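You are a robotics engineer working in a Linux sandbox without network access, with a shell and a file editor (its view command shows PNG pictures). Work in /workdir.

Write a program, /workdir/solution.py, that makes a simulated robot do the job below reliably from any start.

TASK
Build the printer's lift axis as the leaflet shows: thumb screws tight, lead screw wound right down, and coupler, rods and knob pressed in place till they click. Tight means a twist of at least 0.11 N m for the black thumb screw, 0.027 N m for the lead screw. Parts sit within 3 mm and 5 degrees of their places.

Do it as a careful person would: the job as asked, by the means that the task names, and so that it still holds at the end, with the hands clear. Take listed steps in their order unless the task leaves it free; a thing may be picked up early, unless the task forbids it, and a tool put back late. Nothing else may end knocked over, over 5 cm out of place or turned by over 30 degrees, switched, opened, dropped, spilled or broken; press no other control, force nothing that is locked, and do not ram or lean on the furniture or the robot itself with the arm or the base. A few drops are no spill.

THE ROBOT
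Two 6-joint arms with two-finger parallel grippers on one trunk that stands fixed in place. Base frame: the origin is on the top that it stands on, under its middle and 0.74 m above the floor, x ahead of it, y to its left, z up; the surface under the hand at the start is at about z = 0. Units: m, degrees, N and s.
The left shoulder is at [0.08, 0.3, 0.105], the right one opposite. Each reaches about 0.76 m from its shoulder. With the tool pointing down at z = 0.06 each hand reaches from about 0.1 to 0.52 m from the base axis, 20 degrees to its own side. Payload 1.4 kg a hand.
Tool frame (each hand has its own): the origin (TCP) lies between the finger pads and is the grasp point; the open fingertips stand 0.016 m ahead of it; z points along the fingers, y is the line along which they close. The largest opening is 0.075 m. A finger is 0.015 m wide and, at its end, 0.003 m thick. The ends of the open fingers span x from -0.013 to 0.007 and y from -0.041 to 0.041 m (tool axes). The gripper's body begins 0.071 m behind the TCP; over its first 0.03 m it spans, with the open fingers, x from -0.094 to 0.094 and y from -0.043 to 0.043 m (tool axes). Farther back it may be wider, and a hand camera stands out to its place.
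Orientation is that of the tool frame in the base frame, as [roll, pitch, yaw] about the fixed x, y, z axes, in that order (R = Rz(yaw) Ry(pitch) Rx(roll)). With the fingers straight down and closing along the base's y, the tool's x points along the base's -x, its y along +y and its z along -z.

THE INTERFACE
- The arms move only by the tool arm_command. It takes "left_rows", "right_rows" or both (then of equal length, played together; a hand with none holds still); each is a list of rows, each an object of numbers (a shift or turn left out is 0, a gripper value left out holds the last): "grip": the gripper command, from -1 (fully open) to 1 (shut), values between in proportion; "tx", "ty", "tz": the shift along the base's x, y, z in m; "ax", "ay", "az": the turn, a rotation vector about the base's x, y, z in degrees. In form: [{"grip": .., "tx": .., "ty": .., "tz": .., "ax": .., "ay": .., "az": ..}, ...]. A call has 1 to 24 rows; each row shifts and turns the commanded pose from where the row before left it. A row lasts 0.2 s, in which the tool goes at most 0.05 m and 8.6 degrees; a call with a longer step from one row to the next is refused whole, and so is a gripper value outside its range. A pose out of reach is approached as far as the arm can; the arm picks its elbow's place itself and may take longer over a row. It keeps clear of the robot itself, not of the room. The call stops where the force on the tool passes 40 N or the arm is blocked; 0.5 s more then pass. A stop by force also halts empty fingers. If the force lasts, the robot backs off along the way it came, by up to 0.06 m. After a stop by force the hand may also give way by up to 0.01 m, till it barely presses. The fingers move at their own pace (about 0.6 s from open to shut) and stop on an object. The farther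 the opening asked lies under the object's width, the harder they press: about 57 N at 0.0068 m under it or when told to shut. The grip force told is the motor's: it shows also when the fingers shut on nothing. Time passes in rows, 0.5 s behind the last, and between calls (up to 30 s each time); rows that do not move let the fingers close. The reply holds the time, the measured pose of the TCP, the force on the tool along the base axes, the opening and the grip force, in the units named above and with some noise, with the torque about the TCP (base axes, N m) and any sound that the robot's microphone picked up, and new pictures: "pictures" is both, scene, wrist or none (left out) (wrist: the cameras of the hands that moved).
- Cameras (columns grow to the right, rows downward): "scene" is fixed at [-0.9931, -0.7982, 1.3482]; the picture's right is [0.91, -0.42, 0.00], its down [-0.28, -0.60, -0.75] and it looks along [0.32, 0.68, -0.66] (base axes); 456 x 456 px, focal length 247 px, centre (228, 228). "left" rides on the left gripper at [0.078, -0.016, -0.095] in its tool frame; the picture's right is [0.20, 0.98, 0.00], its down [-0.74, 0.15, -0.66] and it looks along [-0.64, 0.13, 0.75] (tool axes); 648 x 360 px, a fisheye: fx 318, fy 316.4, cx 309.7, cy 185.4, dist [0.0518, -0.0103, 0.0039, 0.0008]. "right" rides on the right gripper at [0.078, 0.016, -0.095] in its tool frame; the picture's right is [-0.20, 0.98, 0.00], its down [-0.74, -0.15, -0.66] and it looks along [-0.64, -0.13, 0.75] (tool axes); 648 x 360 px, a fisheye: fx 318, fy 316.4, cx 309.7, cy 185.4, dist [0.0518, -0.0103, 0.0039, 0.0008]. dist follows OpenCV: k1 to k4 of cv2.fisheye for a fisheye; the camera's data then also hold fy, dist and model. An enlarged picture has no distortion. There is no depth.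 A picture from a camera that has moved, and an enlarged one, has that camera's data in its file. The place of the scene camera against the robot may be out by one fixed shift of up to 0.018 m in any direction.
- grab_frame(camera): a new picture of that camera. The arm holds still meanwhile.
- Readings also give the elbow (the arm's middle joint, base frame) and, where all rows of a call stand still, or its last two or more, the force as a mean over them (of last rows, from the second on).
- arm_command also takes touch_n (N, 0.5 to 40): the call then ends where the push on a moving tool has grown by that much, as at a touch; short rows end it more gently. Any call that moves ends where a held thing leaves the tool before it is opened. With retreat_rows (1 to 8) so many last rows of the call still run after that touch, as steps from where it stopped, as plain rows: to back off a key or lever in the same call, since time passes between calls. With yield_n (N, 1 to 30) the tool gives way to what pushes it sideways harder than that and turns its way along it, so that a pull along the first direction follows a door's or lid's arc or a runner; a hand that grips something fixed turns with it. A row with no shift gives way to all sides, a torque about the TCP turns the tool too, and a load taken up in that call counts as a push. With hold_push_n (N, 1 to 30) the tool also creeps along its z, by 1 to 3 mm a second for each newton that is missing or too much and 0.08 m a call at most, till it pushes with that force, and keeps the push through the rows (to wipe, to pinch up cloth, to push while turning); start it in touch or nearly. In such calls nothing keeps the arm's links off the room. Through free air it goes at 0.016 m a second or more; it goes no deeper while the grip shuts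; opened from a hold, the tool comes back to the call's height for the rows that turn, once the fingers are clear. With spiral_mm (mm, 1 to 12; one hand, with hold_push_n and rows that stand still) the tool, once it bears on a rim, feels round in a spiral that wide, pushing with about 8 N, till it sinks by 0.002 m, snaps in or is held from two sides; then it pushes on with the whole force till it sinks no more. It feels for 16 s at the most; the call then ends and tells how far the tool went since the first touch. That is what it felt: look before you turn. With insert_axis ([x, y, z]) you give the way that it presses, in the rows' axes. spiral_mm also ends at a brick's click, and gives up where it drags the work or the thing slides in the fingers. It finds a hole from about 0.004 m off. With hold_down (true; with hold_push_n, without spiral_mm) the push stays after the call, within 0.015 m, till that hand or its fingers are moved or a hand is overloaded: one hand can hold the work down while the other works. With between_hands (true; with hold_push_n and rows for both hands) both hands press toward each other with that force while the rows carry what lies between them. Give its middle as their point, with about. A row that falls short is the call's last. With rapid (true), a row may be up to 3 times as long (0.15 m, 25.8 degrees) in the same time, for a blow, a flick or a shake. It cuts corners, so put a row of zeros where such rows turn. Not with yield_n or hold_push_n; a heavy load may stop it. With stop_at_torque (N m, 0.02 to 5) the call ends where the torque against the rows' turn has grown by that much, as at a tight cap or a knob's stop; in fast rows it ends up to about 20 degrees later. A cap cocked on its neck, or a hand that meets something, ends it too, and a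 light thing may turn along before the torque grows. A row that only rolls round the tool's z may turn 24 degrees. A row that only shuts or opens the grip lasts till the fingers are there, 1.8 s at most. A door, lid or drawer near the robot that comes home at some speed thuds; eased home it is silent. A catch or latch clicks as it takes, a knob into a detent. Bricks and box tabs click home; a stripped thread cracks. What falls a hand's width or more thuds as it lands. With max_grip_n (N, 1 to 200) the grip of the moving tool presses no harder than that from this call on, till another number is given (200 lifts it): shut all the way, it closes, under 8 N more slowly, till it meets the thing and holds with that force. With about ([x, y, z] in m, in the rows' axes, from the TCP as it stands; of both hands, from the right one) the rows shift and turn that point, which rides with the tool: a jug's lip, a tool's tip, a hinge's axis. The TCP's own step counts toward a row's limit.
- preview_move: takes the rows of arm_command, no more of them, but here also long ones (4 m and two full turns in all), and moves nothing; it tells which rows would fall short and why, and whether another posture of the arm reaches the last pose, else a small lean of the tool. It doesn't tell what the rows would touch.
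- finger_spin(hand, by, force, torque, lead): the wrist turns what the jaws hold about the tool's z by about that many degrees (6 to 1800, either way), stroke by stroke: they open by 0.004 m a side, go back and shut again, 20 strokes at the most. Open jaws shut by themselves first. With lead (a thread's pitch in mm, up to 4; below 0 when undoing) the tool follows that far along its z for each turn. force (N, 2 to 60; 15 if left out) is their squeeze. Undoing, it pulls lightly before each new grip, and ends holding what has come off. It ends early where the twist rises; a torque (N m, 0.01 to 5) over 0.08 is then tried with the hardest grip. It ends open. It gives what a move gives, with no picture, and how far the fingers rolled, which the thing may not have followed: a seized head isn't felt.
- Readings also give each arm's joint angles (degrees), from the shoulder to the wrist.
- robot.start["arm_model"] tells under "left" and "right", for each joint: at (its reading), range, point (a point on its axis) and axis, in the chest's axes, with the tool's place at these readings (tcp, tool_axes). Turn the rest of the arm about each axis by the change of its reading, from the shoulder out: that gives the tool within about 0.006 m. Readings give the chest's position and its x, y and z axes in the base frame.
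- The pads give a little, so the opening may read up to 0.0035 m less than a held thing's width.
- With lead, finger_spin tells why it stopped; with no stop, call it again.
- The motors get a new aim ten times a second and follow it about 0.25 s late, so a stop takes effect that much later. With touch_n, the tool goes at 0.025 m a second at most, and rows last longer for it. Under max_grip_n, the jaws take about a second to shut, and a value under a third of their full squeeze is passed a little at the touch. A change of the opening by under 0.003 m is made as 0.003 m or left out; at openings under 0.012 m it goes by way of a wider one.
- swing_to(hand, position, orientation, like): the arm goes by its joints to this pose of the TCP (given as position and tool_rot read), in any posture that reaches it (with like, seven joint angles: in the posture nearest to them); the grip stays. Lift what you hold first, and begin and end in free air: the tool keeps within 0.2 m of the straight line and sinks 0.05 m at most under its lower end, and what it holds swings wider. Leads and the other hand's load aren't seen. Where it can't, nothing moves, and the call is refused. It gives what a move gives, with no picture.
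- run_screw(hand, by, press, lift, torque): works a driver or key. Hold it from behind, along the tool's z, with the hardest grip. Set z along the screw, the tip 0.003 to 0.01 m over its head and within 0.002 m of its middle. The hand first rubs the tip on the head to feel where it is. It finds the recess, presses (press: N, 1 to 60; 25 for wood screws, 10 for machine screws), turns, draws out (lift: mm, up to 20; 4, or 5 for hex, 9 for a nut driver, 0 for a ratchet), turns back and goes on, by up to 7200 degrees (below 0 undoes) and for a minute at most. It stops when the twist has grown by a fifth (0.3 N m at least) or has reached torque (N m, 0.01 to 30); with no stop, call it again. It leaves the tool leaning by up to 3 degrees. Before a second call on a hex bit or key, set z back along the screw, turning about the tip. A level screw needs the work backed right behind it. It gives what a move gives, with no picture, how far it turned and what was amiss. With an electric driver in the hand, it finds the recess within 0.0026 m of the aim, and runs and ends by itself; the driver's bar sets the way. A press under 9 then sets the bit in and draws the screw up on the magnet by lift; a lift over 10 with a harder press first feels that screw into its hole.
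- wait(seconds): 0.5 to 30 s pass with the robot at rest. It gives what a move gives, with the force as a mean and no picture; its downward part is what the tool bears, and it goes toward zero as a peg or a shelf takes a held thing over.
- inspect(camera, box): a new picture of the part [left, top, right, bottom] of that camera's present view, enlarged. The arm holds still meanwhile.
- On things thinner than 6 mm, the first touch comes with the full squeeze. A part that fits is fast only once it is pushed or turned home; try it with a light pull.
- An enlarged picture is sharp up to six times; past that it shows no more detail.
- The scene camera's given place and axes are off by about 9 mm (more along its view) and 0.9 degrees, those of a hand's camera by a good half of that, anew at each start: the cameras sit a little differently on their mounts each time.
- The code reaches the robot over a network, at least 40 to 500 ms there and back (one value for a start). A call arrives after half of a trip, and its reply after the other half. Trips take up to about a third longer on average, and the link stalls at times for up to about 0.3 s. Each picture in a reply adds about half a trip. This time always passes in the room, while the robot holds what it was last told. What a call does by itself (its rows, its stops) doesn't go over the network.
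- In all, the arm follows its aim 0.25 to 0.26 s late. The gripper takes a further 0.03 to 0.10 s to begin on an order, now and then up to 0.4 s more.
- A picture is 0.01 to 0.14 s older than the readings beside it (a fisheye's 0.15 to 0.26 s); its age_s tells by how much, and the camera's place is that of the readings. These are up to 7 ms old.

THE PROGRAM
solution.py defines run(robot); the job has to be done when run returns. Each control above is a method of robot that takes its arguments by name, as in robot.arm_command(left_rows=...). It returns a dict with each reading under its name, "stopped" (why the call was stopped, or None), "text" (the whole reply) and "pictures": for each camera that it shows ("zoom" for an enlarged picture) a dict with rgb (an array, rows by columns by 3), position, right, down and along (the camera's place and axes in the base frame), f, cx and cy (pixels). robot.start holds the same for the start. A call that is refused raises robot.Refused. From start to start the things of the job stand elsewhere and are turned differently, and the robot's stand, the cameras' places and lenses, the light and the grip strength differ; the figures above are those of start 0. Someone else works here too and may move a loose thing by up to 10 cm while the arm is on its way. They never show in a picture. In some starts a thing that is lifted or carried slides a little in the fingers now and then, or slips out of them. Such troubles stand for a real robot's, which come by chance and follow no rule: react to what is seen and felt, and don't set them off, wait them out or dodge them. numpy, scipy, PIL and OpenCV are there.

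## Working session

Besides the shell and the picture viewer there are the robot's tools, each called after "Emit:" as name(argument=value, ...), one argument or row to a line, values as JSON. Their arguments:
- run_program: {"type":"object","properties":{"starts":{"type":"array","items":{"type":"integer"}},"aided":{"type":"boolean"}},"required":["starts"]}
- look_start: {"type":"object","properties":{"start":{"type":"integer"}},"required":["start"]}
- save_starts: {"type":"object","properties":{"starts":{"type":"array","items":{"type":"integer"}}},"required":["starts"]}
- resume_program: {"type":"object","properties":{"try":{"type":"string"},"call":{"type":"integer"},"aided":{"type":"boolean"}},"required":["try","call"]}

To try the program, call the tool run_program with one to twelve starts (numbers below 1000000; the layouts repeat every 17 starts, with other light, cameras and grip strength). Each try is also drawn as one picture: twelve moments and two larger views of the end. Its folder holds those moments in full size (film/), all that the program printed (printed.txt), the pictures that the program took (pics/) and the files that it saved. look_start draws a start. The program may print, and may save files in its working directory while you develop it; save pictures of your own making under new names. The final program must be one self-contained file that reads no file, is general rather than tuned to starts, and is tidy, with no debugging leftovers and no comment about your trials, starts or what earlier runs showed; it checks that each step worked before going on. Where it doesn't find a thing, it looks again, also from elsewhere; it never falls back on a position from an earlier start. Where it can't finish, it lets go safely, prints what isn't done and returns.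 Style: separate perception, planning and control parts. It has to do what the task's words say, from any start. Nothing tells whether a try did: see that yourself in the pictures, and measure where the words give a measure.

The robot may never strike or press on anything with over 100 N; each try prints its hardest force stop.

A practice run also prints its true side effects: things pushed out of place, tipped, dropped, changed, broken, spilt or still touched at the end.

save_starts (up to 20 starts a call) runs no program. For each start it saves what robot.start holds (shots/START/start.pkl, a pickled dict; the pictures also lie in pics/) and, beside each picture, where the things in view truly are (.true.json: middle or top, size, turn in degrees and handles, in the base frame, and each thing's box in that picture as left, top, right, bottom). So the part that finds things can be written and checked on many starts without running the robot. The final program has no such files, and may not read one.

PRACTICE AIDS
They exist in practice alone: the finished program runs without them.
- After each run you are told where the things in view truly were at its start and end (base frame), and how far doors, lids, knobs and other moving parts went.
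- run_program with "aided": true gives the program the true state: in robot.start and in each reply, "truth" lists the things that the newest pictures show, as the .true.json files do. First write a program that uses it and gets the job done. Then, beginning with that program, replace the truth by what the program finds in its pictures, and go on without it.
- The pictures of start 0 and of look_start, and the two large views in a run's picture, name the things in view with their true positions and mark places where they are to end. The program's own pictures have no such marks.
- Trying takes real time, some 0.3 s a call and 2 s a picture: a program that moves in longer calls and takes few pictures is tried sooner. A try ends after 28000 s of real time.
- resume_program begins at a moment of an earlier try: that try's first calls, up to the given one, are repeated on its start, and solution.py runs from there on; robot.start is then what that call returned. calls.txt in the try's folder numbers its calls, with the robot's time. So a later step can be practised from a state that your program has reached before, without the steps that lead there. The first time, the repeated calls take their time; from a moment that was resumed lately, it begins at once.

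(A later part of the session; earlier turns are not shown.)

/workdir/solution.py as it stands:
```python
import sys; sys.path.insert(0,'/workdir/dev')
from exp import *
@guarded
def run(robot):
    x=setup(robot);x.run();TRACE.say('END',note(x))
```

Emit:
run_program(
  starts=[168,169,170,171,172,173,174,175],
  aided=true,
)

```text
start 168: the program ran to its end; ended at 3266 s after 1717 calls; force stops 0; side effects: none; picture: runs/080_start168/film.png
truly, at the start (base frame, m): axis foot middle [0.187, -0.082, 0.023], turned -114.0 degrees; lift motor middle [0.314, -0.128, 0.03], turned -39.0 degrees; motor strap middle [0.267, 0.126, 0.004], turned -77.0 degrees; brass bushing middle [0.397, -0.039, 0.012], turned -85.0 degrees; stop sleeve middle [0.388, 0.001, 0.03], turned -69.0 degrees; brass bushing middle [0.369, 0.148, 0.012], turned -170.0 degrees; top block middle [0.292, 0.062, 0.009], turned 1.0 degrees; black thumb screw middle [0.333, -0.243, 0.009], turned 134.0 degrees; guide rod middle [0.412, -0.136, 0.09], turned 90.0 degrees; black thumb screw middle [0.383, -0.342, 0.009], turned 155.0 degrees; guide rod middle [0.412, -0.178, 0.09], turned 90.0 degrees; shaft coupler middle [0.244, 0.206, 0.01], turned -128.0 degrees; lead screw middle [0.412, -0.22, 0.073], turned 90.0 degrees; jog knob middle [0.395, 0.239, 0.009], turned -93.0 degrees; filament drive wheel middle [0.38, 0.372, 0.009], turned 90.0 degrees; output bearing middle [0.317, 0.372, 0.004], turned 90.0 degrees
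truly, at the end (base frame, m): axis foot middle [0.187, -0.082, 0.023], turned -116.0 degrees; motor strap middle [0.187, -0.082, 0.05], turned -115.0 degrees; stop sleeve middle [0.205, -0.044, 0.058], turned -106.0 degrees; brass bushing middle [0.205, -0.044, 0.101], turned 120.0 degrees; lift carriage middle [0.187, -0.082, 0.098], turned -115.0 degrees; top block middle [0.187, -0.082, 0.175], turned 65.0 degrees; lead screw middle [0.187, -0.082, 0.138], turned 125.0 degrees; jog knob middle [0.187, -0.082, 0.202], turned -154.0 degrees; ring gear middle [0.264, 0.476, 0.015], turned -82.0 degrees; output bearing middle [0.317, 0.372, 0.004], turned 90.0 degrees; gearbox cover middle [0.374, 0.459, 0.007], turned -100.0 degrees; filament drive wheel middle [0.38, 0.372, 0.009], turned 90.0 degrees; planet carrier middle [0.247, 0.715, 0.014], turned -70.0 degrees; leaflet middle [0.591, 0.6, 0.133], turned -90.0 degrees
The lift axis is built.

start 169: the program ran to its end; ended at 2500 s after 1329 calls; force stops 0; side effects: none; picture: runs/080_start169/film.png
truly, at the start (base frame, m): axis foot middle [0.219, 0.089, 0.023], turned -162.0 degrees; motor strap middle [0.352, 0.25, 0.004], turned -70.0 degrees; stop sleeve middle [0.327, -0.09, 0.03], turned -162.0 degrees; brass bushing middle [0.385, 0.102, 0.012], turned -127.0 degrees; stop sleeve middle [0.301, 0.378, 0.03], turned -69.0 degrees; brass bushing middle [0.407, 0.184, 0.012], turned -72.0 degrees; lift carriage middle [0.323, -0.183, 0.01], turned -24.0 degrees; top block middle [0.205, -0.094, 0.009], turned 109.0 degrees; black thumb screw middle [0.455, -0.169, 0.009], turned -60.0 degrees; guide rod middle [0.412, -0.036, 0.09], turned 90.0 degrees; black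 thumb screw middle [0.446, -0.259, 0.009], turned -146.0 degrees; guide rod middle [0.412, -0.078, 0.09], turned 90.0 degrees; shaft coupler middle [0.279, 0.23, 0.01], turned 37.0 degrees; lead screw middle [0.412, -0.12, 0.073], turned 90.0 degrees; jog knob middle [0.456, 0.167, 0.009], turned -62.0 degrees; filament drive wheel middle [0.38, 0.472, 0.009], turned 90.0 degrees
truly, at the end (base frame, m): axis foot middle [0.219, 0.089, 0.023], turned -161.0 degrees; lift motor middle [0.219, 0.089, 0.038], turned 109.0 degrees; motor strap middle [0.219, 0.089, 0.05], turned -161.0 degrees; stop sleeve middle [0.259, 0.103, 0.058], turned 82.0 degrees; brass bushing middle [0.179, 0.076, 0.101], turned -127.0 degrees; lift carriage middle [0.219, 0.089, 0.098], turned 19.0 degrees; top block middle [0.219, 0.089, 0.175], turned 19.0 degrees; black thumb screw middle [0.229, 0.06, 0.053], turned -111.0 degrees; guide rod middle [0.259, 0.103, 0.093], turned -146.0 degrees; black thumb screw middle [0.209, 0.119, 0.053], turned 49.0 degrees; guide rod middle [0.179, 0.076, 0.093], turned 124.0 degrees; shaft coupler middle [0.219, 0.089, 0.069], turned 51.0 degrees; lead screw middle [0.219, 0.089, 0.138], turned 124.0 degrees; jog knob middle [0.219, 0.089, 0.202], turned -88.0 degrees; output carrier middle [0.247, 0.485, 0.018], turned -105.0 degrees; output bearing middle [0.317, 0.472, 0.004], turned 90.0 degrees
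The lift axis is built.

start 170: the program ran to its end; ended at 2616 s after 1534 calls; force stops 0; side effects: none; picture: runs/080_start170/film.png
truly, at the start (base frame, m): axis foot middle [0.156, 0.019, 0.023], turned -165.0 degrees; lift motor middle [0.309, 0.166, 0.03], turned 72.0 degrees; motor strap middle [0.151, 0.213, 0.004], turned -117.0 degrees; stop sleeve middle [0.326, 0.059, 0.03], turned -61.0 degrees; lift carriage middle [0.134, -0.15, 0.01], turned -134.0 degrees; top block middle [0.26, -0.348, 0.009], turned 107.0 degrees; black thumb screw middle [0.379, -0.193, 0.009], turned -34.0 degrees; guide rod middle [0.312, -0.086, 0.09], turned 90.0 degrees; black thumb screw middle [0.36, -0.27, 0.009], turned -49.0 degrees; guide rod middle [0.312, -0.128, 0.09], turned 90.0 degrees; shaft coupler middle [0.281, 0.059, 0.01], turned 1.0 degrees; lead screw middle [0.312, -0.17, 0.073], turned 90.0 degrees; jog knob middle [0.261, 0.246, 0.009], turned 16.0 degrees; leaflet middle [0.489, 0.155, 0.133], turned -96.0 degrees; filament drive wheel middle [0.28, 0.422, 0.009], turned 90.0 degrees; output bearing middle [0.217, 0.422, 0.004], turned 90.0 degrees
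truly, at the end (base frame, m): axis foot middle [0.171, -0.005, 0.023], turned -144.0 degrees; lift motor middle [0.171, -0.005, 0.038], turned 126.0 degrees; motor strap middle [0.171, -0.005, 0.05], turned -144.0 degrees; stop sleeve middle [0.137, -0.03, 0.058], turned 79.0 degrees; stop sleeve middle [0.205, 0.02, 0.058], turned -159.0 degrees; lift carriage middle [0.171, -0.005, 0.098], turned -143.0 degrees; top block middle [0.171, -0.005, 0.175], turned -144.0 degrees; shaft coupler middle [0.171, -0.005, 0.069], turned 50.0 degrees; lead screw middle [0.171, -0.005, 0.138], turned 112.0 degrees; jog knob middle [0.171, -0.005, 0.202], turned -110.0 degrees; output bearing middle [0.217, 0.422, 0.004], turned 90.0 degrees; filament drive wheel middle [0.28, 0.422, 0.009], turned 90.0 degrees; output carrier middle [0.147, 0.435, 0.018], turned -105.0 degrees; ring gear middle [0.164, 0.526, 0.015], turned -82.0 degrees; gearbox cover middle [0.274, 0.509, 0.007], turned -100.0 degrees; leaflet middle [0.491, 0.65, 0.133], turned -90.0 degrees
The lift axis is built.

start 171: the program ran to its end; ended at 1756 s after 1151 calls; force stops 0; side effects: none; picture: runs/080_start171/film.png
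truly, at the start (base frame, m): axis foot middle [0.179, 0.1, 0.023], turned -87.0 degrees; lift motor middle [0.118, -0.152, 0.03], turned -88.0 degrees; motor strap middle [0.274, 0.284, 0.004], turned -68.0 degrees; stop sleeve middle [0.285, -0.005, 0.03], turned 16.0 degrees; brass bushing middle [0.366, 0.159, 0.012], turned -54.0 degrees; stop sleeve middle [0.348, 0.11, 0.03], turned 104.0 degrees; brass bushing middle [0.271, 0.131, 0.012], turned -177.0 degrees; lift carriage middle [0.226, -0.231, 0.01], turned -39.0 degrees; top block middle [0.125, -0.04, 0.009], turned 153.0 degrees; black thumb screw middle [0.362, -0.162, 0.026], turned 90.0 degrees; guide rod middle [0.362, -0.036, 0.09], turned 90.0 degrees; black thumb screw middle [0.408, -0.217, 0.006], turned -22.0 degrees; guide rod middle [0.362, -0.078, 0.09], turned 90.0 degrees; shaft coupler middle [0.259, 0.2, 0.01], turned 31.0 degrees; lead screw middle [0.362, -0.12, 0.073], turned 90.0 degrees; jog knob middle [0.248, 0.379, 0.009], turned 66.0 degrees
truly, at the end (base frame, m): axis foot middle [0.179, 0.097, 0.023], turned -90.0 degrees; motor strap middle [0.179, 0.097, 0.05], turned -90.0 degrees; brass bushing middle [0.18, 0.055, 0.101], turned -78.0 degrees; lift carriage middle [0.179, 0.097, 0.098], turned 91.0 degrees; top block middle [0.179, 0.097, 0.175], turned 90.0 degrees; shaft coupler middle [0.18, 0.097, 0.069], turned 149.0 degrees; lead screw middle [0.179, 0.097, 0.138], turned 106.0 degrees; jog knob middle [0.179, 0.097, 0.202], turned -88.0 degrees; output carrier middle [0.197, 0.485, 0.018], turned -105.0 degrees; output bearing middle [0.267, 0.472, 0.004], turned 90.0 degrees; filament drive wheel middle [0.33, 0.472, 0.009], turned 90.0 degrees;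 ring gear middle [0.214, 0.576, 0.015], turned -82.0 degrees; gearbox cover middle [0.324, 0.559, 0.007], turned -100.0 degrees; leaflet middle [0.551, 0.199, 0.133], turned -87.0 degrees; leaflet middle [0.541, 0.7, 0.133], turned -90.0 degrees; planet carrier middle [0.197, 0.815, 0.014], turned -70.0 degrees
The lift axis is built.

start 172: the program ran to its end; ended at 1833 s after 1189 calls; force stops 0; side effects: none; picture: runs/080_start172/film.png
truly, at the start (base frame, m): axis foot middle [0.227, -0.158, 0.023], turned -140.0 degrees; lift motor middle [0.373, -0.055, 0.03], turned 119.0 degrees; motor strap middle [0.31, 0.124, 0.004], turned -93.0 degrees; stop sleeve middle [0.394, 0.019, 0.03], turned 170.0 degrees; brass bushing middle [0.501, -0.245, 0.012], turned -14.0 degrees; lift carriage middle [0.301, -0.311, 0.01], turned -157.0 degrees; top block middle [0.527, -0.382, 0.009], turned -41.0 degrees; black thumb screw middle [0.412, -0.312, 0.026], turned 90.0 degrees; guide rod middle [0.412, -0.186, 0.09], turned 90.0 degrees; black thumb screw middle [0.418, -0.405, 0.009], turned -134.0 degrees; guide rod middle [0.412, -0.225, 0.09], turned 90.0 degrees; shaft coupler middle [0.353, 0.227, 0.01], turned 21.0 degrees; lead screw middle [0.412, -0.273, 0.073], turned 91.0 degrees; jog knob middle [0.405, 0.178, 0.009], turned 43.0 degrees; filament drive wheel middle [0.38, 0.322, 0.009], turned 90.0 degrees; output bearing middle [0.317, 0.322, 0.004], turned 90.0 degrees
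truly, at the end (base frame, m): axis foot middle [0.228, -0.158, 0.023], turned -139.0 degrees; motor strap middle [0.228, -0.158, 0.05], turned -140.0 degrees; brass bushing middle [0.26, -0.131, 0.101], turned -105.0 degrees; lift carriage middle [0.228, -0.158, 0.098], turned -139.0 degrees; top block middle [0.228, -0.158, 0.175], turned 41.0 degrees; shaft coupler middle [0.228, -0.158, 0.069], turned 44.0 degrees; lead screw middle [0.228, -0.158, 0.138], turned 148.0 degrees; jog knob middle [0.228, -0.158, 0.202], turned 53.0 degrees; ring gear middle [0.264, 0.426, 0.015], turned -82.0 degrees; output bearing middle [0.317, 0.322, 0.004], turned 90.0 degrees; gearbox cover middle [0.374, 0.409, 0.007], turned -100.0 degrees; filament drive wheel middle [0.38, 0.322, 0.009], turned 90.0 degrees; planet carrier middle [0.247, 0.665, 0.014], turned -70.0 degrees; leaflet middle [0.591, 0.55, 0.133], turned -90.0 degrees
The lift axis is built.

start 173: the program ran to its end; ended at 2467 s after 1489 calls; force stops 0; side effects: none; picture: runs/080_start173/film.png
truly, at the start (base frame, m): axis foot middle [0.283, -0.061, 0.023], turned -80.0 degrees; lift motor middle [0.391, 0.055, 0.03], turned -92.0 degrees; motor strap middle [0.255, 0.181, 0.004], turned -116.0 degrees; stop sleeve middle [0.231, -0.181, 0.03], turned -173.0 degrees; brass bushing middle [0.386, -0.072, 0.012], turned 156.0 degrees; lift carriage middle [0.284, -0.264, 0.01], turned -143.0 degrees; top block middle [0.067, -0.129, 0.009], turned -137.0 degrees; black thumb screw middle [0.412, -0.262, 0.026], turned 90.0 degrees; guide rod middle [0.412, -0.136, 0.09], turned 90.0 degrees; black thumb screw middle [0.406, -0.354, 0.009], turned -76.0 degrees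; guide rod middle [0.412, -0.178, 0.09], turned 90.0 degrees; shaft coupler middle [0.268, 0.073, 0.01], turned 39.0 degrees; lead screw middle [0.412, -0.22, 0.073], turned 90.0 degrees; jog knob middle [0.318, 0.083, 0.009], turned 126.0 degrees; filament drive wheel middle [0.38, 0.372, 0.009], turned 90.0 degrees; output bearing middle [0.317, 0.372, 0.004], turned 90.0 degrees
truly, at the end (base frame, m): axis foot middle [0.282, -0.06, 0.023], turned -80.0 degrees; motor strap middle [0.282, -0.06, 0.05], turned 100.0 degrees; stop sleeve middle [0.275, -0.019, 0.058], turned -117.0 degrees; brass bushing middle [0.29, -0.102, 0.101], turned 106.0 degrees; stop sleeve middle [0.29, -0.102, 0.058], turned 144.0 degrees; lift carriage middle [0.282, -0.061, 0.098], turned -80.0 degrees; top block middle [0.282, -0.06, 0.175], turned 100.0 degrees; guide rod middle [0.275, -0.019, 0.093], turned 100.0 degrees; guide rod middle [0.29, -0.102, 0.093], turned 115.0 degrees; lead screw middle [0.282, -0.061, 0.138], turned 115.0 degrees; jog knob middle [0.282, -0.061, 0.202], turned 121.0 degrees; ring gear middle [0.264, 0.476, 0.015], turned -82.0 degrees; output bearing middle [0.317, 0.372, 0.004], turned 90.0 degrees; gearbox cover middle [0.374, 0.459, 0.007], turned -100.0 degrees; filament drive wheel middle [0.38, 0.372, 0.009], turned 90.0 degrees; planet carrier middle [0.247, 0.715, 0.014], turned -70.0 degrees
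The lift axis is built.

start 174: the program ran to its end; ended at 2201 s after 1243 calls; force stops 0; side effects: none; picture: runs/080_start174/film.png
truly, at the start (base frame, m): axis foot middle [0.255, 0.019, 0.023], turned -4.0 degrees; lift motor middle [0.376, 0.099, 0.03], turned 2.0 degrees; motor strap middle [0.3, 0.17, 0.004], turned -71.0 degrees; stop sleeve middle [0.265, -0.079, 0.03], turned 115.0 degrees; brass bushing middle [0.27, -0.143, 0.012], turned 23.0 degrees; top block middle [0.259, -0.244, 0.009], turned -92.0 degrees; black thumb screw middle [0.325, -0.248, 0.006], turned 180.0 degrees; guide rod middle [0.362, -0.086, 0.09], turned 90.0 degrees; black thumb screw middle [0.444, -0.27, 0.009], turned -124.0 degrees; guide rod middle [0.362, -0.128, 0.09], turned 90.0 degrees; lead screw middle [0.362, -0.17, 0.073], turned 90.0 degrees; jog knob middle [0.346, 0.254, 0.009], turned 24.0 degrees; filament drive wheel middle [0.33, 0.422, 0.009], turned 90.0 degrees; output bearing middle [0.267, 0.422, 0.004], turned 90.0 degrees; gearbox cover middle [0.324, 0.509, 0.007], turned -100.0 degrees; output carrier middle [0.197, 0.435, 0.018], turned -105.0 degrees
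truly, at the end (base frame, m): axis foot middle [0.254, 0.019, 0.023], turned -4.0 degrees; lift motor middle [0.254, 0.018, 0.038], turned -4.0 degrees; motor strap middle [0.254, 0.019, 0.05], turned 175.0 degrees; stop sleeve middle [0.212, 0.022, 0.058], turned 36.0 degrees; brass bushing middle [0.212, 0.022, 0.101], turned 106.0 degrees; lift carriage middle [0.254, 0.019, 0.098], turned 176.0 degrees; top block middle [0.254, 0.019, 0.175], turned -4.0 degrees; guide rod middle [0.296, 0.016, 0.093], turned 71.0 degrees; shaft coupler middle [0.254, 0.019, 0.069], turned 102.0 degrees; lead screw middle [0.254, 0.019, 0.138], turned 131.0 degrees; jog knob middle [0.254, 0.019, 0.202], turned -11.0 degrees; output carrier middle [0.197, 0.435, 0.018], turned -105.0 degrees; ring gear middle [0.214, 0.526, 0.015], turned -82.0 degrees; filament drive wheel middle [0.33, 0.422, 0.009], turned 90.0 degrees; gearbox cover middle [0.324, 0.509, 0.007], turned -100.0 degrees; planet carrier middle [0.197, 0.765, 0.014], turned -70.0 degrees
The lift axis is built.

start 175: the program ran to its end; ended at 2373 s after 1196 calls; force stops 0; side effects: none; picture: runs/080_start175/film.png
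truly, at the start (base frame, m): axis foot middle [0.305, -0.155, 0.023], turned -96.0 degrees; stop sleeve middle [0.313, 0.144, 0.03], turned -166.0 degrees; brass bushing middle [0.358, 0.012, 0.012], turned 89.0 degrees; stop sleeve middle [0.184, -0.199, 0.03], turned -163.0 degrees; brass bushing middle [0.44, 0.045, 0.012], turned -135.0 degrees; lift carriage middle [0.221, -0.311, 0.01], turned -22.0 degrees; top block middle [0.343, -0.425, 0.009], turned 104.0 degrees; black thumb screw middle [0.461, -0.387, 0.009], turned -100.0 degrees; guide rod middle [0.412, -0.236, 0.09], turned 90.0 degrees; black thumb screw middle [0.413, -0.494, 0.009], turned 122.0 degrees; guide rod middle [0.412, -0.278, 0.09], turned 90.0 degrees; shaft coupler middle [0.448, -0.062, 0.01], turned -113.0 degrees; lead screw middle [0.412, -0.32, 0.073], turned 90.0 degrees; jog knob middle [0.288, 0.017, 0.009], turned -113.0 degrees; filament drive wheel middle [0.38, 0.272, 0.009], turned 90.0 degrees; gearbox cover middle [0.374, 0.359, 0.007], turned -100.0 degrees
truly, at the end (base frame, m): axis foot middle [0.305, -0.155, 0.023], turned -94.0 degrees; lift motor middle [0.306, -0.156, 0.038], turned -4.0 degrees; motor strap middle [0.305, -0.155, 0.05], turned -95.0 degrees; stop sleeve middle [0.302, -0.197, 0.058], turned 143.0 degrees; brass bushing middle [0.302, -0.197, 0.101], turned 81.0 degrees; stop sleeve middle [0.309, -0.113, 0.058], turned 59.0 degrees; lift carriage middle [0.306, -0.155, 0.098], turned 86.0 degrees; top block middle [0.306, -0.155, 0.175], turned -94.0 degrees; guide rod middle [0.302, -0.197, 0.093], turned 116.0 degrees; lead screw middle [0.306, -0.155, 0.138], turned 117.0 degrees; jog knob middle [0.306, -0.155, 0.202], turned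 -132.0 degrees; ring gear middle [0.264, 0.376, 0.015], turned -82.0 degrees; gearbox cover middle [0.374, 0.359, 0.007], turned -100.0 degrees; planet carrier middle [0.247, 0.615, 0.014], turned -70.0 degrees; output bearing middle [0.317, 0.272, 0.004], turned 90.0 degrees; filament drive wheel middle [0.38, 0.272, 0.009], turned 90.0 degrees
The lift axis is built.
```

```bash
cd /workdir/dev && cp built_079.py ../solution.py; python3 hl.py 080 | cut -c1-190 | uniq -f1 -c
```

```text
      1 == 080_start168
      1 [878]  held sleeve 1 0.49 -> 0.71 [-1, 0, 1, 0, 0, 0]
      3 [931] !! fit the sleeve 2 : the sleeve 2 sticks above its place fit, put, lower]
      1 [1031] !! fit the carriage : the right arm stopped: a pose was out of reach e, grasp, glide, follow]
      2 [1035] !! fit the carriage : the right arm stopped: a pose was out of reach approach, travel, follow]
      1 [1058] !! fit the carriage : Missing the carriage is not where it was fit, fetch]
      1 [1067] !! fit the carriage : the right arm stopped: a pose was out of reach approach, travel, follow]
      1 [1235] name=bushing 1 attempt=5 push=0.0 past=-0.1806 F=[
      1 [1263] !! fit the bushing 1 : the bushing 1 sticks above its place fit, put, lower]
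      1 [1275] !! fit the bushing 1 : Missing the foot is not where it was put, lower, enter, look]
      1 [1558] !! wind the lead screw down : the lead screw has stopped short of its place wind_down]
      1 [1717 3266] END foot [0.187, -0.082] -116 | top block [0, 0, -1]/0 | knob [0, 0, 0]/0
      1 == 080_start169
      1 [131] !! fit the motor : Missing the motor is not where it was fit, fetch, take, grasp]
      1 [800] !! fit the sleeve 2 : the sleeve 2 sticks above its place fit, put, lower]
      1 [1142]  held top block 0.43 -> 0.48 [0, 1, 2, 0, -2, 1]
      1 [1191] name=top block attempt=5 push=0.0 past=-1.7369 F=[
      1 [1329 2500] END foot [0.219, 0.089] -161 | top block [0, 0, -1]/0 | knob [0, 0, 0]/0
      1 == 080_start170
      1 [284] !! fit the screw 1 : Missing the strap is not where it was put, lower, enter, look]
      1 [918] !! fit the sleeve 1 : the sleeve 1 does not sit in its place fit, check]
      1 [1119]  held bushing 2 0.76 -> 0.8 [3, 0, -1, 0, -6, 0]
      2 [1120] !! fit the bushing 2 : the bushing 2 has slid in the fingers put, lower, enter, look]
      1 [1162] !! fit the bushing 2 : the bushing 2 sticks above its place fit, put, lower]
      1 [1197]  held bushing 2 0.6 -> 0.88 [2, 0, -1, 0, 0, 0]
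      1 [1241] name=bushing 2 attempt=5 push=0.0 past=5.2249 F=[-
      1 [1534 2616] END foot [0.171, -0.005] -144 | top block [0, 0, -1]/0 | knob [0, 0, 0]/0
      1 == 080_start171
      1 [147]  held motor 0.54 -> 0.75 [0, 0, 0, 0, 0, 0]
      1 [658]  held rod 2 0.43 -> 0.48 [-3, 0, 0, 0, 1, 0]
      1 [718] !! fit the sleeve 1 : the sleeve 1 sticks above its place fit, put, lower]
      1 [1097]  held top block 0.66 -> 0.67 [-2, 0, 0, -1, -1, 0]
      1 [1151 1756] END foot [0.179, 0.097] -90 | top block [0, 0, -1]/0 | knob [0, 0, 0]/0
      1 == 080_start172
      1 [265]  held screw 2 0.73 -> 0.88 [-7, 0, -1, 0, 13, 0]
      1 [266] !! fit the screw 2 : the screw 2 has slid in the fingers put, lower, enter, look]
      1 [1114] name=top block attempt=5 push=0.0 past=0.7988 F=[0
      1 [1140] !! fit the knob : Missing the knob is not where it was , take, grasp, close_on]
      1 [1189 1833] END foot [0.228, -0.158] -139 | top block [0, 0, -1]/0 | knob [0, 0, 0]/0
      1 == 080_start173
      1 [730]  held sleeve 1 0.43 -> 0.49 [0, 0, 0, 0, 0, 0]
      1 [1263] name=top block attempt=5 push=0.0 past=0.8171 F=[ 
      1 [1345] !! fit the top block : the top block does not go in fit, put, lower, enter]
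      1 [1412] name=top block attempt=5 push=0.0 past=0.6856 F=[ 
      1 [1489 2467] END foot [0.282, -0.06] -80 | top block [0, 0, -1]/0 | knob [0, -1, 0]/0
      1 == 080_start174
      1 [1176]  held top block 0.33 -> 0.41 [1, 1, -3, 0, 0, 0]
      1 [1243 2201] END foot [0.254, 0.019] -4 | top block [0, 0, -1]/0 | knob [0, 0, 0]/0
      1 == 080_start175
      1 [1196 2373] END foot [0.305, -0.155] -94 | top block [1, 0, -1]/0 | knob [1, 0, 0]/0
```

```bash
cd /workdir && awk -F'[][ ]' '$2>=1015 && $2<1085' runs/080_start168/log.txt | cut -c1-260 | head -90
```

```text
[1015 1957] stage lag=-1.6147 lat=[0.1 0.3] F=[ 0.5 -2.5  0.9]
[1016 1958] stage lag=-1.4352 lat=[0.7 0.6] F=[-0.2 -1.8  1.2]
[1017 1960] stage lag=-1.0408 lat=[-0.2  0.2] F=[ 1.4 -2.  -0.2]
[1018 1961] stage lag=2.0685 lat=[0.6 0.7] F=[-0.1 -0.7  1.1]
[1019 1963] stage lag=2.5306 lat=[-0.5  0.6] F=[ 1.  -0.9  0.8]
[1020 1964] stage lag=1.7926 lat=[0.1 0.7] F=[ 0.6 -0.1  1.3]
[1021 1966] lowered name=sleeve 2 height=26.9946 floor=24.0 F=[-1.1  0.   0.7] lat=[-0.2  0.7]
[1024 1970] fit#319 left sleeve 2 sup 0.93 n 147 surprise 1.2  [-1.1  0.7  0.4 -0.  -0.2 -0.1]
[1024 1970] check name=sleeve 2 seen=True off=[0.6191 0.2017 0.4296] angle=0.206
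[1024 1970] STEP fit the carriage cpu 115 rss 500 foot [0.187, -0.082] -115 | sleeve 1 [0, 0, 0]/0 | sleeve 2 [0, 0, 0]/0
[1024 1970] move name=carriage hand=right cost=6.3351 tilt=0.0 pinch=[0.     0.     0.0092] relay=[0.295, -0.195, 0.0]
[1029 1992] fit#320 right carriage sup 0.93 n 220 surprise 1.8  [ 0.7 -1.3 -0.  -0.   0.2  0. ]
[1030 1992]   reply arm_command {} None ["right hand out of reach, approached as far as the arm can: row 2 (row 2: the arm would meet the robot's body; short by 0.02 m and 1.0 degrees)"]
[1031 1995] MISHAP Setback the right arm stopped: a pose was out of reach ['fit', 'fetch', 'take', 'grasp', 'glide', 'follow']
[1033 1997] move name=carriage hand=right cost=7.4065 tilt=10.0 pinch=[0.022  0.     0.0092] relay=[0.295, -0.195, 0.0]
[1034 1997]   reply arm_command {} None ["right hand out of reach, approached as far as the arm can: row 2 (row 2: the arm would meet the robot's body; short by 0.008 m and 5.0 degrees)"]
[1035 2007] MISHAP Setback the right arm stopped: a pose was out of reach ['fit', 'fetch', 'take', 'grasp', 'approach', 'travel', 'follow']
[1037 2010] move name=carriage hand=right cost=8.1624 tilt=10.0 pinch=[0.022  0.     0.0092] relay=[0.295, -0.195, 0.0]
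[1038 2010]   reply arm_command {} None ["right hand out of reach, approached as far as the arm can: row 2 (row 2: the arm would meet the robot's body; short by 0.005 m and 3.0 degrees)"]
[1039 2022] MISHAP Setback the right arm stopped: a pose was out of reach ['fit', 'fetch', 'take', 'grasp', 'approach', 'travel', 'follow']
[1058 2060] MISHAP Missing the carriage is not where it was ['fit', 'fetch']
[1064 2072] fit#321 right carriage sup 0.81 n 216 surprise 1.8  [-0.2  1.7 -0.1 -0.1  0.1 -0.2]
[1064 2072] move name=carriage hand=right cost=8.902 tilt=10.0 pinch=[0.022  0.     0.0092] relay=[0.295, -0.195, 0.0]
[1066 2085]   reply arm_command {} None ["right hand out of reach, approached as far as the arm can: row 5 (row 5: the arm would meet the robot's body; short by 0.006 m and 2.0 degrees)"]
[1067 2088] MISHAP Setback the right arm stopped: a pose was out of reach ['fit', 'fetch', 'take', 'grasp', 'approach', 'travel', 'follow']
[1069 2091] move name=carriage hand=right cost=9.1569 tilt=38.0 pinch=[0.04   0.     0.0092] relay=[0.235, -0.27, 0.0]
[1073 2104] fit#322 right carriage sup 0.85 n 157 surprise 2.5  [-0.3  2.9  0.2 -0.   0.1 -0.2]
[1075 2107] fit#323 right carriage sup 0.96 n 147 surprise 2.5  [ 1.4 -0.7  0.8 -0.   0.1  0. ]
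```

```bash
cd /workdir && awk -F'[][ ]' '$2>=895 && $2<1000' runs/080_start168/log.txt | grep -v "fit name\|settle " | cut -c1-200 | head -90
```

```text
[895 1752] lowered name=sleeve 1 height=0.8369 floor=0.0 F=[0.  1.3 3.5] lat=[-1.1 -0.2]
[898 1755] fit#267 left sleeve 1 sup 0.97 n 57 surprise 1.3  [ 0.4  0.   2.3  0.2 -0.1  0. ]
[899 1755] fit#268 right sleeve 1 sup 0.08 n 131 surprise 1.2 BAD [ 0.3  0.7  0.   0.1 -0.1  0. ]
[899 1755] check name=sleeve 1 seen=True off=[ 0.2011 -0.0555  2.2259] angle=0.2436
[899 1755] STEP fit the sleeve 2 cpu 105 rss 500 foot [0.187, -0.082] -115 | rod 2 [0, 0, 0]/0 | sleeve 1 [0, 0, 0]/0
[899 1755] move name=sleeve 2 hand=right cost=5.4721 tilt=38.0 pinch=[0.    0.    0.054] relay=False
[904 1769] fit#269 right sleeve 2 sup 0.91 n 168 surprise 0.7  [-0.5 -0.1  0.1 -0.1  0.   0. ]
[906 1771] fit#270 right sleeve 2 sup 0.95 n 168 surprise 0.7  [-0.3  0.5 -0.1 -0.   0.   0. ]
[908 1776] gripped name=sleeve 2 w=0.0186 miss=[0.2 0.3 1.4]
[914 1792] fit#271 right rod 2 sup 0.87 n 79 surprise 2.5  [ 2.2 -1.5  0.9 -0.   0.   0.6]
[915 1792] fit#272 left rod 2 sup 0.48 n 112 surprise 2.6  [-1.7  2.1  0.1  0.  -0.  -0.5]
[916 1792] fit#273 right sleeve 2 sup 0.86 n 134 surprise 1.0  [ 0.5  0.1  0.1  0.1  0.4 -0. ]
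[917 1792] fit#274 left sleeve 2 sup 0.95 n 102 surprise 1.9  [-0.5  0.1 -0.5 -0.   0.1 -0. ]
[926 1807] enter name=sleeve 2 attempt=0 push=0.0 past=3.7049 F=[ 0.4 -0.3  0.7]
[927 1809] stage lag=1.5957 lat=[-0.9  0.4] F=[ 1.  -0.2  1.5]
[928 1810] stage lag=2.5138 lat=[-0.   0.2] F=[0.2 1.2 2. ]
[929 1812] stage lag=0.817 lat=[-0.2 -0. ] F=[-0.8  1.   1.3]
[930 1814] stage lag=11.278 lat=[0.2 1.8] F=[-1.3 -0.9  5.8]
[930 1814] lowered name=sleeve 2 height=109.573 floor=16.0 F=[-1.3 -0.9  5.8] lat=[0.3 2.2]
[931 1816] MISHAP Setback the sleeve 2 sticks above its place ['fit', 'put', 'lower']
[937 1826] fit#275 right rod 2 sup 0.92 n 80 surprise 1.0  [ 0.7  0.7  0.3  0.1 -0.  -0.2]
[938 1826] fit#276 left rod 2 sup 0.98 n 95 surprise 1.4  [-0.5  1.3  0.1  0.2  0.  -0.3]
[939 1826] fit#277 right sleeve 2 sup 0.91 n 133 surprise 1.0  [-1.  -0.   0.1 -0.1  1.3  0. ]
[940 1826] fit#278 left sleeve 2 sup 0.59 n 103 surprise 0.6  [-0.   0.1  0.2 -0.  -0.1 -0. ]
[942 1826] fit#279 right sleeve 2 sup 0.93 n 131 surprise 0.3  [ 0.1  0.  -0.1  0.1  0.2 -0. ]
[942 1826] fit#280 left sleeve 2 sup 0.61 n 105 surprise 1.1  [-0.1  0.1  0.5 -0.  -0.3 -0. ]
[942 1826] fit#281 right sleeve 2 sup 0.93 n 131 surprise 0.5  [ 0.1 -0.  -0.1  0.1  0.1 -0. ]
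[942 1826] fit#282 left sleeve 2 sup 0.61 n 105 surprise 0.9  [-0.   0.1  0.4 -0.  -0.3 -0. ]
[942 1826] fit#283 right sleeve 2 sup 0.92 n 131 surprise 0.1  [ 0.  -0.  -0.  -0.   0.1  0. ]
[942 1826] fit#284 left sleeve 2 sup 0.60 n 104 surprise 1.3  [-0.1  0.2  0.5 -0.  -0.5 -0. ]
[942 1826] fit#285 left sleeve 2 sup 0.61 n 104 surprise 0.4  [-0.2 -0.2 -0.  -0.1  0.1 -0. ]
[942 1826] fit#286 right sleeve 2 sup 0.54 n 130 surprise 2.8  [-1.2 -0.7 -0.2 -0.3  0.3 -0. ]
[942 1826] fit#287 left sleeve 2 sup 0.61 n 105 surprise 0.1  [ 0.  0.  0. -0.  0.  0.]
[942 1826] fit#288 right sleeve 2 sup 0.92 n 133 surprise 1.5  [-0.4 -0.3 -0.4 -0.2  0.3  0. ]
[942 1826] fit#289 left sleeve 2 sup 0.61 n 105 surprise 0.2  [-0. -0. -0. -0.  0.  0.]
[942 1826] fit#290 right sleeve 2 sup 0.92 n 132 surprise 2.0  [-0.5 -0.5 -0.5 -0.2  0.3  0. ]
[942 1826] held name=sleeve 2 merits=[0.74 0.69 0.7  0.7  0.59 0.69 0.69] changes=[[-1, 0, 0, 0, 1, 0], [-1, 0, 0, 0, 1, 0], [-1, 0, 0, 0, 1, 0], [-1, 0, 0, 0, 1, 0], [-1, 0, 1, 0, 1, 0], [-1, 0, 0, 0
[945 1836] enter name=sleeve 2 attempt=0 push=0.0 past=5.0541 F=[0.9 0.6 0.6]
[946 1838] stage lag=2.0859 lat=[-0.5  0.4] F=[1.1 0.8 1.9]
[947 1839] stage lag=0.7423 lat=[-0.7  0.4] F=[0.6 0.8 0.8]
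[948 1841] stage lag=10.2813 lat=[0.4 0.4] F=[-2.2  1.7  5.5]
[948 1841] lowered name=sleeve 2 height=119.2272 floor=16.0 F=[-2.2  1.7  5.5] lat=[0.6 0.6]
[949 1843] MISHAP Setback the sleeve 2 sticks above its place ['fit', 'put', 'lower']
[955 1851] fit#291 left foot sup 0.83 n 65 surprise 0.8  [-0.9  0.4  0.1  0.   0.   0.2]
[956 1851] fit#292 right rod 2 sup 0.90 n 78 surprise 1.3  [-0.8 -0.9  0.  -0.   0.  -0. ]
[957 1851] fit#293 left rod 2 sup 0.89 n 137 surprise 1.2  [ 0.1  0.2 -0.2  0.1  0.1 -0. ]
[958 1851] fit#294 right sleeve 2 sup 0.92 n 134 surprise 0.5  [ 0.2 -0.  -0.2  0.   0.2 -0. ]
[959 1851] fit#295 left sleeve 2 sup 0.87 n 123 surprise 1.3  [-0.5  0.2 -0.   0.  -0.2 -0. ]
[961 1851] fit#296 right sleeve 2 sup 0.97 n 132 surprise 0.2  [-0.1  0.   0.1 -0.  -0.1  0. ]
[961 1851] fit#297 left sleeve 2 sup 0.88 n 123 surprise 1.9  [-0.8  0.3  0.2 -0.  -0.5 -0. ]
[961 1851] fit#298 right sleeve 2 sup 0.96 n 132 surprise 0.1  [ 0.   0.  -0.   0.   0.1 -0. ]
[961 1851] fit#299 left sleeve 2 sup 0.89 n 122 surprise 1.7  [-0.8  0.2  0.2 -0.  -0.4 -0. ]
[961 1851] fit#300 right sleeve 2 sup 0.96 n 131 surprise 0.2  [ 0.1 -0.  -0.   0.   0.1 -0. ]
[961 1851] fit#301 left sleeve 2 sup 0.88 n 122 surprise 1.6  [-0.7  0.2  0.2 -0.  -0.4 -0. ]
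[961 1851] fit#302 left sleeve 2 sup 0.80 n 127 surprise 2.4  [ 3.5  0.7 -0.5  0.4 -4.   0. ]
[961 1851] fit#303 right sleeve 2 sup 0.77 n 136 surprise 2.0  [-0.3 -0.4  0.  -0.4  0.4 -0. ]
[961 1851] fit#304 left sleeve 2 sup 0.91 n 126 surprise 0.6  [-0.3 -0.1 -0.1  0.1 -0.4 -0. ]
[961 1851] fit#305 right sleeve 2 sup 0.95 n 134 surprise 2.5  [ 1.1  0.1  0.5 -0.1  0.6 -0. ]
[961 1851] fit#306 left sleeve 2 sup 0.93 n 126 surprise 0.7  [-0.4 -0.1 -0.1  0.1 -0.3  0. ]
[961 1851] fit#307 right sleeve 2 sup 0.95 n 134 surprise 2.4  [ 1.2  0.1  0.5 -0.1  0.6 -0. ]
[961 1851] held name=sleeve 2 merits=[0.87 0.83 0.83 0.83 0.68 0.84 0.83] changes=[[0, 0, 0, 0, 0, 0], [0, 0, 0, 0, 0, 0], [0, 0, 0, 0, 0, 0], [0, 0, 0, 0, 0, 0], [2, 0, -1, 1, -5, 0], [0, 0, 0, 0, 0,
[965 1864] enter name=sleeve 2 attempt=0 push=0.0 past=5.0801 F=[0.5 0.3 0.9]
[966 1865] stage lag=1.5399 lat=[0.2 0.2] F=[0.2 0.5 1. ]
[967 1867] stage lag=-0.2872 lat=[0.  0.7] F=[-0.4  1.1  0.9]
[968 1869] stage lag=2.3508 lat=[-0.1  1.2] F=[-0.5  0.7  3.4]
[969 1870] stage lag=13.6847 lat=[0.9 2.3] F=[-1.3 -0.3  7.8]
[969 1870] lowered name=sleeve 2 height=110.6045 floor=16.0 F=[-1.3 -0.3  7.8] lat=[1.3 2.5]
[970 1873] MISHAP Setback the sleeve 2 sticks above its place ['fit', 'put', 'lower']
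[978 1892] fit#308 right sleeve 2 sup 0.93 n 130 surprise 0.9  [-1.1 -0.1 -0.  -0.1  1.2 -0. ]
[979 1892] fit#309 right sleeve 2 sup 0.95 n 129 surprise 0.2  [ 0.1 -0.  -0.1 -0.   0.2  0. ]
[979 1892] fit#310 right sleeve 2 sup 0.95 n 129 surprise 0.1  [ 0.  -0.  -0.  -0.   0.1  0. ]
[979 1892] fit#311 right sleeve 2 sup 0.93 n 129 surprise 0.4  [-0.1  0.   0.1 -0.  -0.2  0. ]
[979 1892] held name=sleeve 2 merits=[0.85 0.82 0.81 0.8 ] changes=[[-1, 0, 0, 0, 1, 0], [-1, 0, 0, 0, 1, 0], [-1, 0, 0, 0, 2, 0], [-1, 0, 0, 0, 2, -1]]
[989 1908] stage lag=2.3706 lat=[2.  1.9] F=[-0.6 -0.1 -0.1]
[990 1910] lowered name=sleeve 2 height=-0.2394 floor=0.0 F=[ 0.  -0.6  1.2] lat=[-0.1  2.8]
[992 1914] move name=sleeve 2 hand=left cost=5.6109 tilt=32.0 pinch=[0.    0.    0.054] relay=False
[997 1926] fit#312 left sleeve 2 sup 0.96 n 167 surprise 0.8  [-1.   1.6  0.1  0.   0.   0. ]
[999 1929] fit#313 left sleeve 2 sup 0.99 n 167 surprise 0.7  [-0.1  0.2  0.2 -0.   0.   0. ]
```

```bash
cd /workdir && awk -F'[][ ]' '$2>=1195 && $2<1450' runs/080_start173/log.txt | grep -v "settle " | cut -c1-150 | grep -v "fit#.*top block sup" | head -70; awk -F'[][ ]' '$2>=1050 && $2<1135' runs/080_start172/log.txt | grep -v "settle " | cut -c1-150 | grep  "enter\|move\|lowered\|check"
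```

```text
[1195 2069] SETTLE [[-0.2, 0.5, -0.4], [0.0, -0.2, -3.0], [-0.1, 0.3, -1.7], [-0.0, -0.0, -2.6], [-0.8, 0.1, -1.5], [0.2, -0.2, -1.6], [-1.1, 0.1, -2.
[1196 2071] enter name=top block attempt=0 push=0.0 past=2.6298 F=[ 0.8 -0.7  0.3]
[1198 2072] fit#306 right foot sup 1.00 n 46 surprise 0.5  [-0.3  0.4 -0.1  0.   0.   0. ]
[1199 2072] fit#307 left rod 1 sup 0.95 n 43 surprise 0.1  [-0.  0. -0. -0. -0.  0.]
[1200 2072] fit#308 left rod 2 sup 0.86 n 22 surprise 0.3  [-0.1 -0.1 -0.   0.  -0.  -0. ]
[1201 2072] fit#309 left lead screw sup 0.79 n 45 surprise 1.4  [ 0.3  0.  -0.4  0.1  0.1  0. ]
[1205 2072] held name=top block merits=[0.65 0.56 0.57 0.55 0.46 0.62 0.62] changes=[[0, 0, 0, 0, 0, 0], [0, 0, 0, 0, 2, 0], [0, 0, 0, 0, 1, 0], [0, 0
[1216 2092] SETTLE [[0.3, 0.1, -1.5], [-0.0, 0.4, -2.4], [0.2, 0.1, -2.2], [-0.3, 0.3, -2.2], [0.4, 0.7, -1.3], [-0.9, -0.1, -2.9], [0.5, 0.3, -1.2], 
[1217 2094] enter name=top block attempt=1 push=0.0 past=2.3057 F=[ 1.7 -0.5  1.9]
[1229 2108] SETTLE [[-0.4, -0.2, -1.0], [-0.5, 0.2, -1.5], [-0.4, -0.4, -2.0], [-0.3, 0.1, -1.5], [-0.6, 0.4, -1.4], [-0.5, 0.1, -1.3], [-0.4, 0.0, 0.
[1230 2110] enter name=top block attempt=2 push=0.0 past=0.5167 F=[ 1.4 -1.5  4.7]
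[1243 2129] enter name=top block attempt=3 push=0.0 past=1.307 F=[ 0.8 -1.6  3.4]
[1256 2146] enter name=top block attempt=4 push=0.0 past=2.2669 F=[ 1.9 -1.6  3.9]
[1263 2156] enter name=top block attempt=5 push=0.0 past=0.8171 F=[ 1.5 -1.4  2.5]
[1275 2171] SETTLE [[-0.8, -0.1, 0.7], [-0.7, -0.8, -0.5], [-0.8, -0.3, -1.2], [-0.5, -0.4, -1.1], [-0.7, -0.1, -0.9], [-0.7, -0.4, -0.6], [-0.8, 0.2,
[1276 2173] enter name=top block attempt=6 push=0.0 past=0.742 F=[ 0.6 -1.3  3.6]
[1285 2184] SETTLE [[0.0, 1.3, -0.2], [0.1, 1.0, -2.4], [-0.5, 0.9, -0.2], [0.3, 0.6, -0.2], [-0.7, 0.4, -0.8], [-0.3, 0.0, -0.9], [0.3, 0.6, -1.2], [
[1286 2186] enter name=top block attempt=7 push=0.0 past=2.6352 F=[ 1.  -0.8  1.3]
[1291 2194] enter name=top block attempt=8 push=0.0 past=-1.1434 F=[ 0.7 -1.7  5.6]
[1302 2209] SETTLE [[-0.5, -0.2, 0.0], [-0.4, 0.3, -1.9], [-0.3, 0.4, -1.8], [-0.5, -0.2, -2.0], [-0.3, -0.0, -1.5], [-0.5, 0.4, -1.6], [-0.2, -0.0, -
[1303 2211] enter name=top block attempt=9 push=0.0 past=0.8391 F=[ 1.4 -0.3  3.1]
[1315 2226] SETTLE [[-1.2, -1.2, -1.0], [-1.1, -1.4, -1.1], [-1.5, -1.3, -2.1], [-1.3, -1.4, -2.5], [-0.8, -0.7, -1.3], [-1.0, -0.9, -1.6], [-0.2, -0.
[1316 2228] enter name=top block attempt=10 push=0.0 past=-1.0148 F=[ 0.5 -2.3  3.7]
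[1322 2237] enter name=top block attempt=11 push=0.0 past=2.7439 F=[1.2 0.  2.3]
[1330 2246] SETTLE [[0.9, -0.8, -0.5], [0.4, -0.3, -0.6], [0.6, -1.0, -1.1], [0.4, 0.0, -1.3], [-0.1, -0.4, -1.7], [-0.3, -0.6, -1.4], [-0.3, -0.3, -1
[1331 2248] enter name=top block attempt=12 push=0.0 past=0.2762 F=[ 1.2 -2.6  3. ]
[1344 2265] enter name=top block attempt=13 push=0.0 past=2.6059 F=[-1.3 -0.6  2.1]
[1345 2268] MISHAP Setback the top block does not go in ['fit', 'put', 'lower', 'enter']
[1351 2276] fit#324 right foot sup 1.00 n 44 surprise 0.5  [ 0.3  0.1 -0.   0.  -0.   0.1]
[1352 2276] fit#325 left rod 1 sup 0.93 n 80 surprise 0.6  [-0.3  0.3  0.1  0.  -0.  -0. ]
[1353 2276] fit#326 left rod 2 sup 0.99 n 41 surprise 0.6  [-0.3  0.2  0.1  0.   0.  -0. ]
[1354 2276] fit#327 left lead screw sup 0.92 n 26 surprise 0.4  [-0.1 -0.1 -0.  -0.   0.  -0. ]
[1358 2276] held name=top block merits=[0.75 0.64 0.64 0.63 0.73 0.74 0.74] changes=[[0, 0, 0, 0, -1, 0], [0, 0, -1, 0, 2, 0], [0, 0, -1, 0, 2, 0], [0
[1362 2287] enter name=top block attempt=0 push=0.0 past=2.1036 F=[ 1.3 -0.8  1.7]
[1364 2288] fit#342 right foot sup 1.00 n 46 surprise 0.5  [-0.4 -0.1 -0.   0.   0.  -0.1]
[1365 2288] fit#343 left rod 1 sup 0.92 n 80 surprise 1.0  [ 0.3  0.4 -0.  -0.   0.   0. ]
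[1369 2288] held name=top block merits=[0.72 0.57 0.56 0.56 0.7  0.7  0.69] changes=[[0, 0, 0, 0, 0, 0], [0, 0, -1, 0, 2, 0], [0, 0, -1, 0, 2, 0], [0,
[1375 2302] enter name=top block attempt=1 push=0.0 past=4.1237 F=[ 1.2 -0.5  0.7]
[1378 2307] enter name=top block attempt=0 push=0.0 past=0.9485 F=[ 2.1 -2.5  4. ]
[1380 2308] fit#358 right foot sup 0.98 n 47 surprise 0.4  [-0.2 -0.3 -0.   0.   0.   0.1]
[1381 2308] fit#359 left rod 1 sup 0.91 n 35 surprise 0.5  [ 0.   0.2 -0.   0.   0.1  0. ]
[1382 2308] fit#360 left lead screw sup 0.82 n 24 surprise 1.6  [-0.4 -0.1  0.2 -0.  -0.3 -0. ]
[1386 2308] held name=top block merits=[0.71 0.63 0.64 0.63 0.71 0.66 0.67] changes=[[0, 0, 0, 0, 0, 0], [0, 0, -1, 0, 2, 0], [0, 0, -1, 0, 2, 0], [0,
[1391 2321] enter name=top block attempt=1 push=0.0 past=0.288 F=[ 1.9 -0.2  1.9]
[1397 2330] enter name=top block attempt=2 push=0.0 past=1.7438 F=[ 0.8 -0.8  2.8]
[1401 2336] enter name=top block attempt=3 push=0.0 past=0.9311 F=[ 1.5 -1.6  1.8]
[1405 2342] enter name=top block attempt=4 push=0.0 past=2.1873 F=[ 0.1 -1.   0.8]
[1412 2352] enter name=top block attempt=5 push=0.0 past=0.6856 F=[ 1.8 -0.8  1.8]
[1419 2361] enter name=top block attempt=6 push=0.0 past=0.098 F=[ 1.5 -1.7  3.3]
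[1426 2370] enter name=top block attempt=7 push=0.0 past=5.0988 F=[2.7 0.4 1. ]
[1427 2371] stage lag=1.1506 lat=[-0.3  0.7] F=[-0.1  1.   0.2]
[1428 2373] lowered name=top block height=1.7033 floor=0.0 F=[1.  1.5 1.8] lat=[-0.   0.6]
[1432 2376] check name=top block seen=True off=[-0.4617 -0.0532 -0.2859] angle=0.2736
[1432 2376] STEP fit the knob cpu 110 rss 504 foot [0.282, -0.06] -80 | lead screw [1, -1, 0]/0 | top block [0, 0, -1]/0
[1432 2376] move name=knob hand=right cost=2.2129 tilt=26.0 pinch=[0.    0.    0.011] relay=False
[1439 2393] fit#377 right knob sup 1.00 n 147 surprise 0.3  [ 0.2 -0.2  0.1 -0.   0.  -0. ]
[1441 2395] fit#378 right knob sup 1.00 n 147 surprise 0.6  [ 0.5 -0.4  0.1 -0.   0.  -0. ]
[1448 2405] SETTLE [[0.5, -0.4, 1.9], [-1.4, 1.3, 0.5], [0.4, -1.2, -0.6], [-0.7, 2.3, 1.5], [1.0, 0.5, 0.9], [-1.3, -0.4, -0.8], [-0.2, -0.8, -0.7]] 
[1449 2406] gripped name=knob w=0.0247 miss=[ 0.1 -0.2 -0.1]
[1051 1644] move name=top block hand=right cost=2.2844 tilt=26.0 pinch=[0.    0.    0.011] relay=False
[1075 1673] enter name=top block attempt=0 push=0.0 past=6.515 F=[1.6 0.7 0.8]
[1080 1679] enter name=top block attempt=0 push=0.0 past=1.8624 F=[-1.3 -0.1  2.9]
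[1095 1689] enter name=top block attempt=1 push=0.0 past=1.2907 F=[-0.4  0.3  3.2]
[1100 1695] enter name=top block attempt=2 push=0.0 past=0.7792 F=[-0.2  0.4  3.1]
[1104 1700] enter name=top block attempt=3 push=0.0 past=0.1072 F=[-0.3  0.4  3.1]
[1109 1706] enter name=top block attempt=4 push=0.0 past=0.9929 F=[-0.2 -0.7  2.9]
[1114 1713] enter name=top block attempt=5 push=0.0 past=0.7988 F=[0.2 1.  2.5]
[1122 1720] enter name=top block attempt=6 push=0.0 past=4.254 F=[0.7 0.1 0.5]
[1124 1723] lowered name=top block height=1.2326 floor=0.0 F=[-1.2  1.1  3.9] lat=[0.6 0.5]
[1128 1725] check name=top block seen=True off=[ 0.4294 -0.0852  0.7535] angle=0.8648
[1128 1725] move name=knob hand=right cost=2.9434 tilt=32.0 pinch=[0.    0.    0.011] relay=False
```

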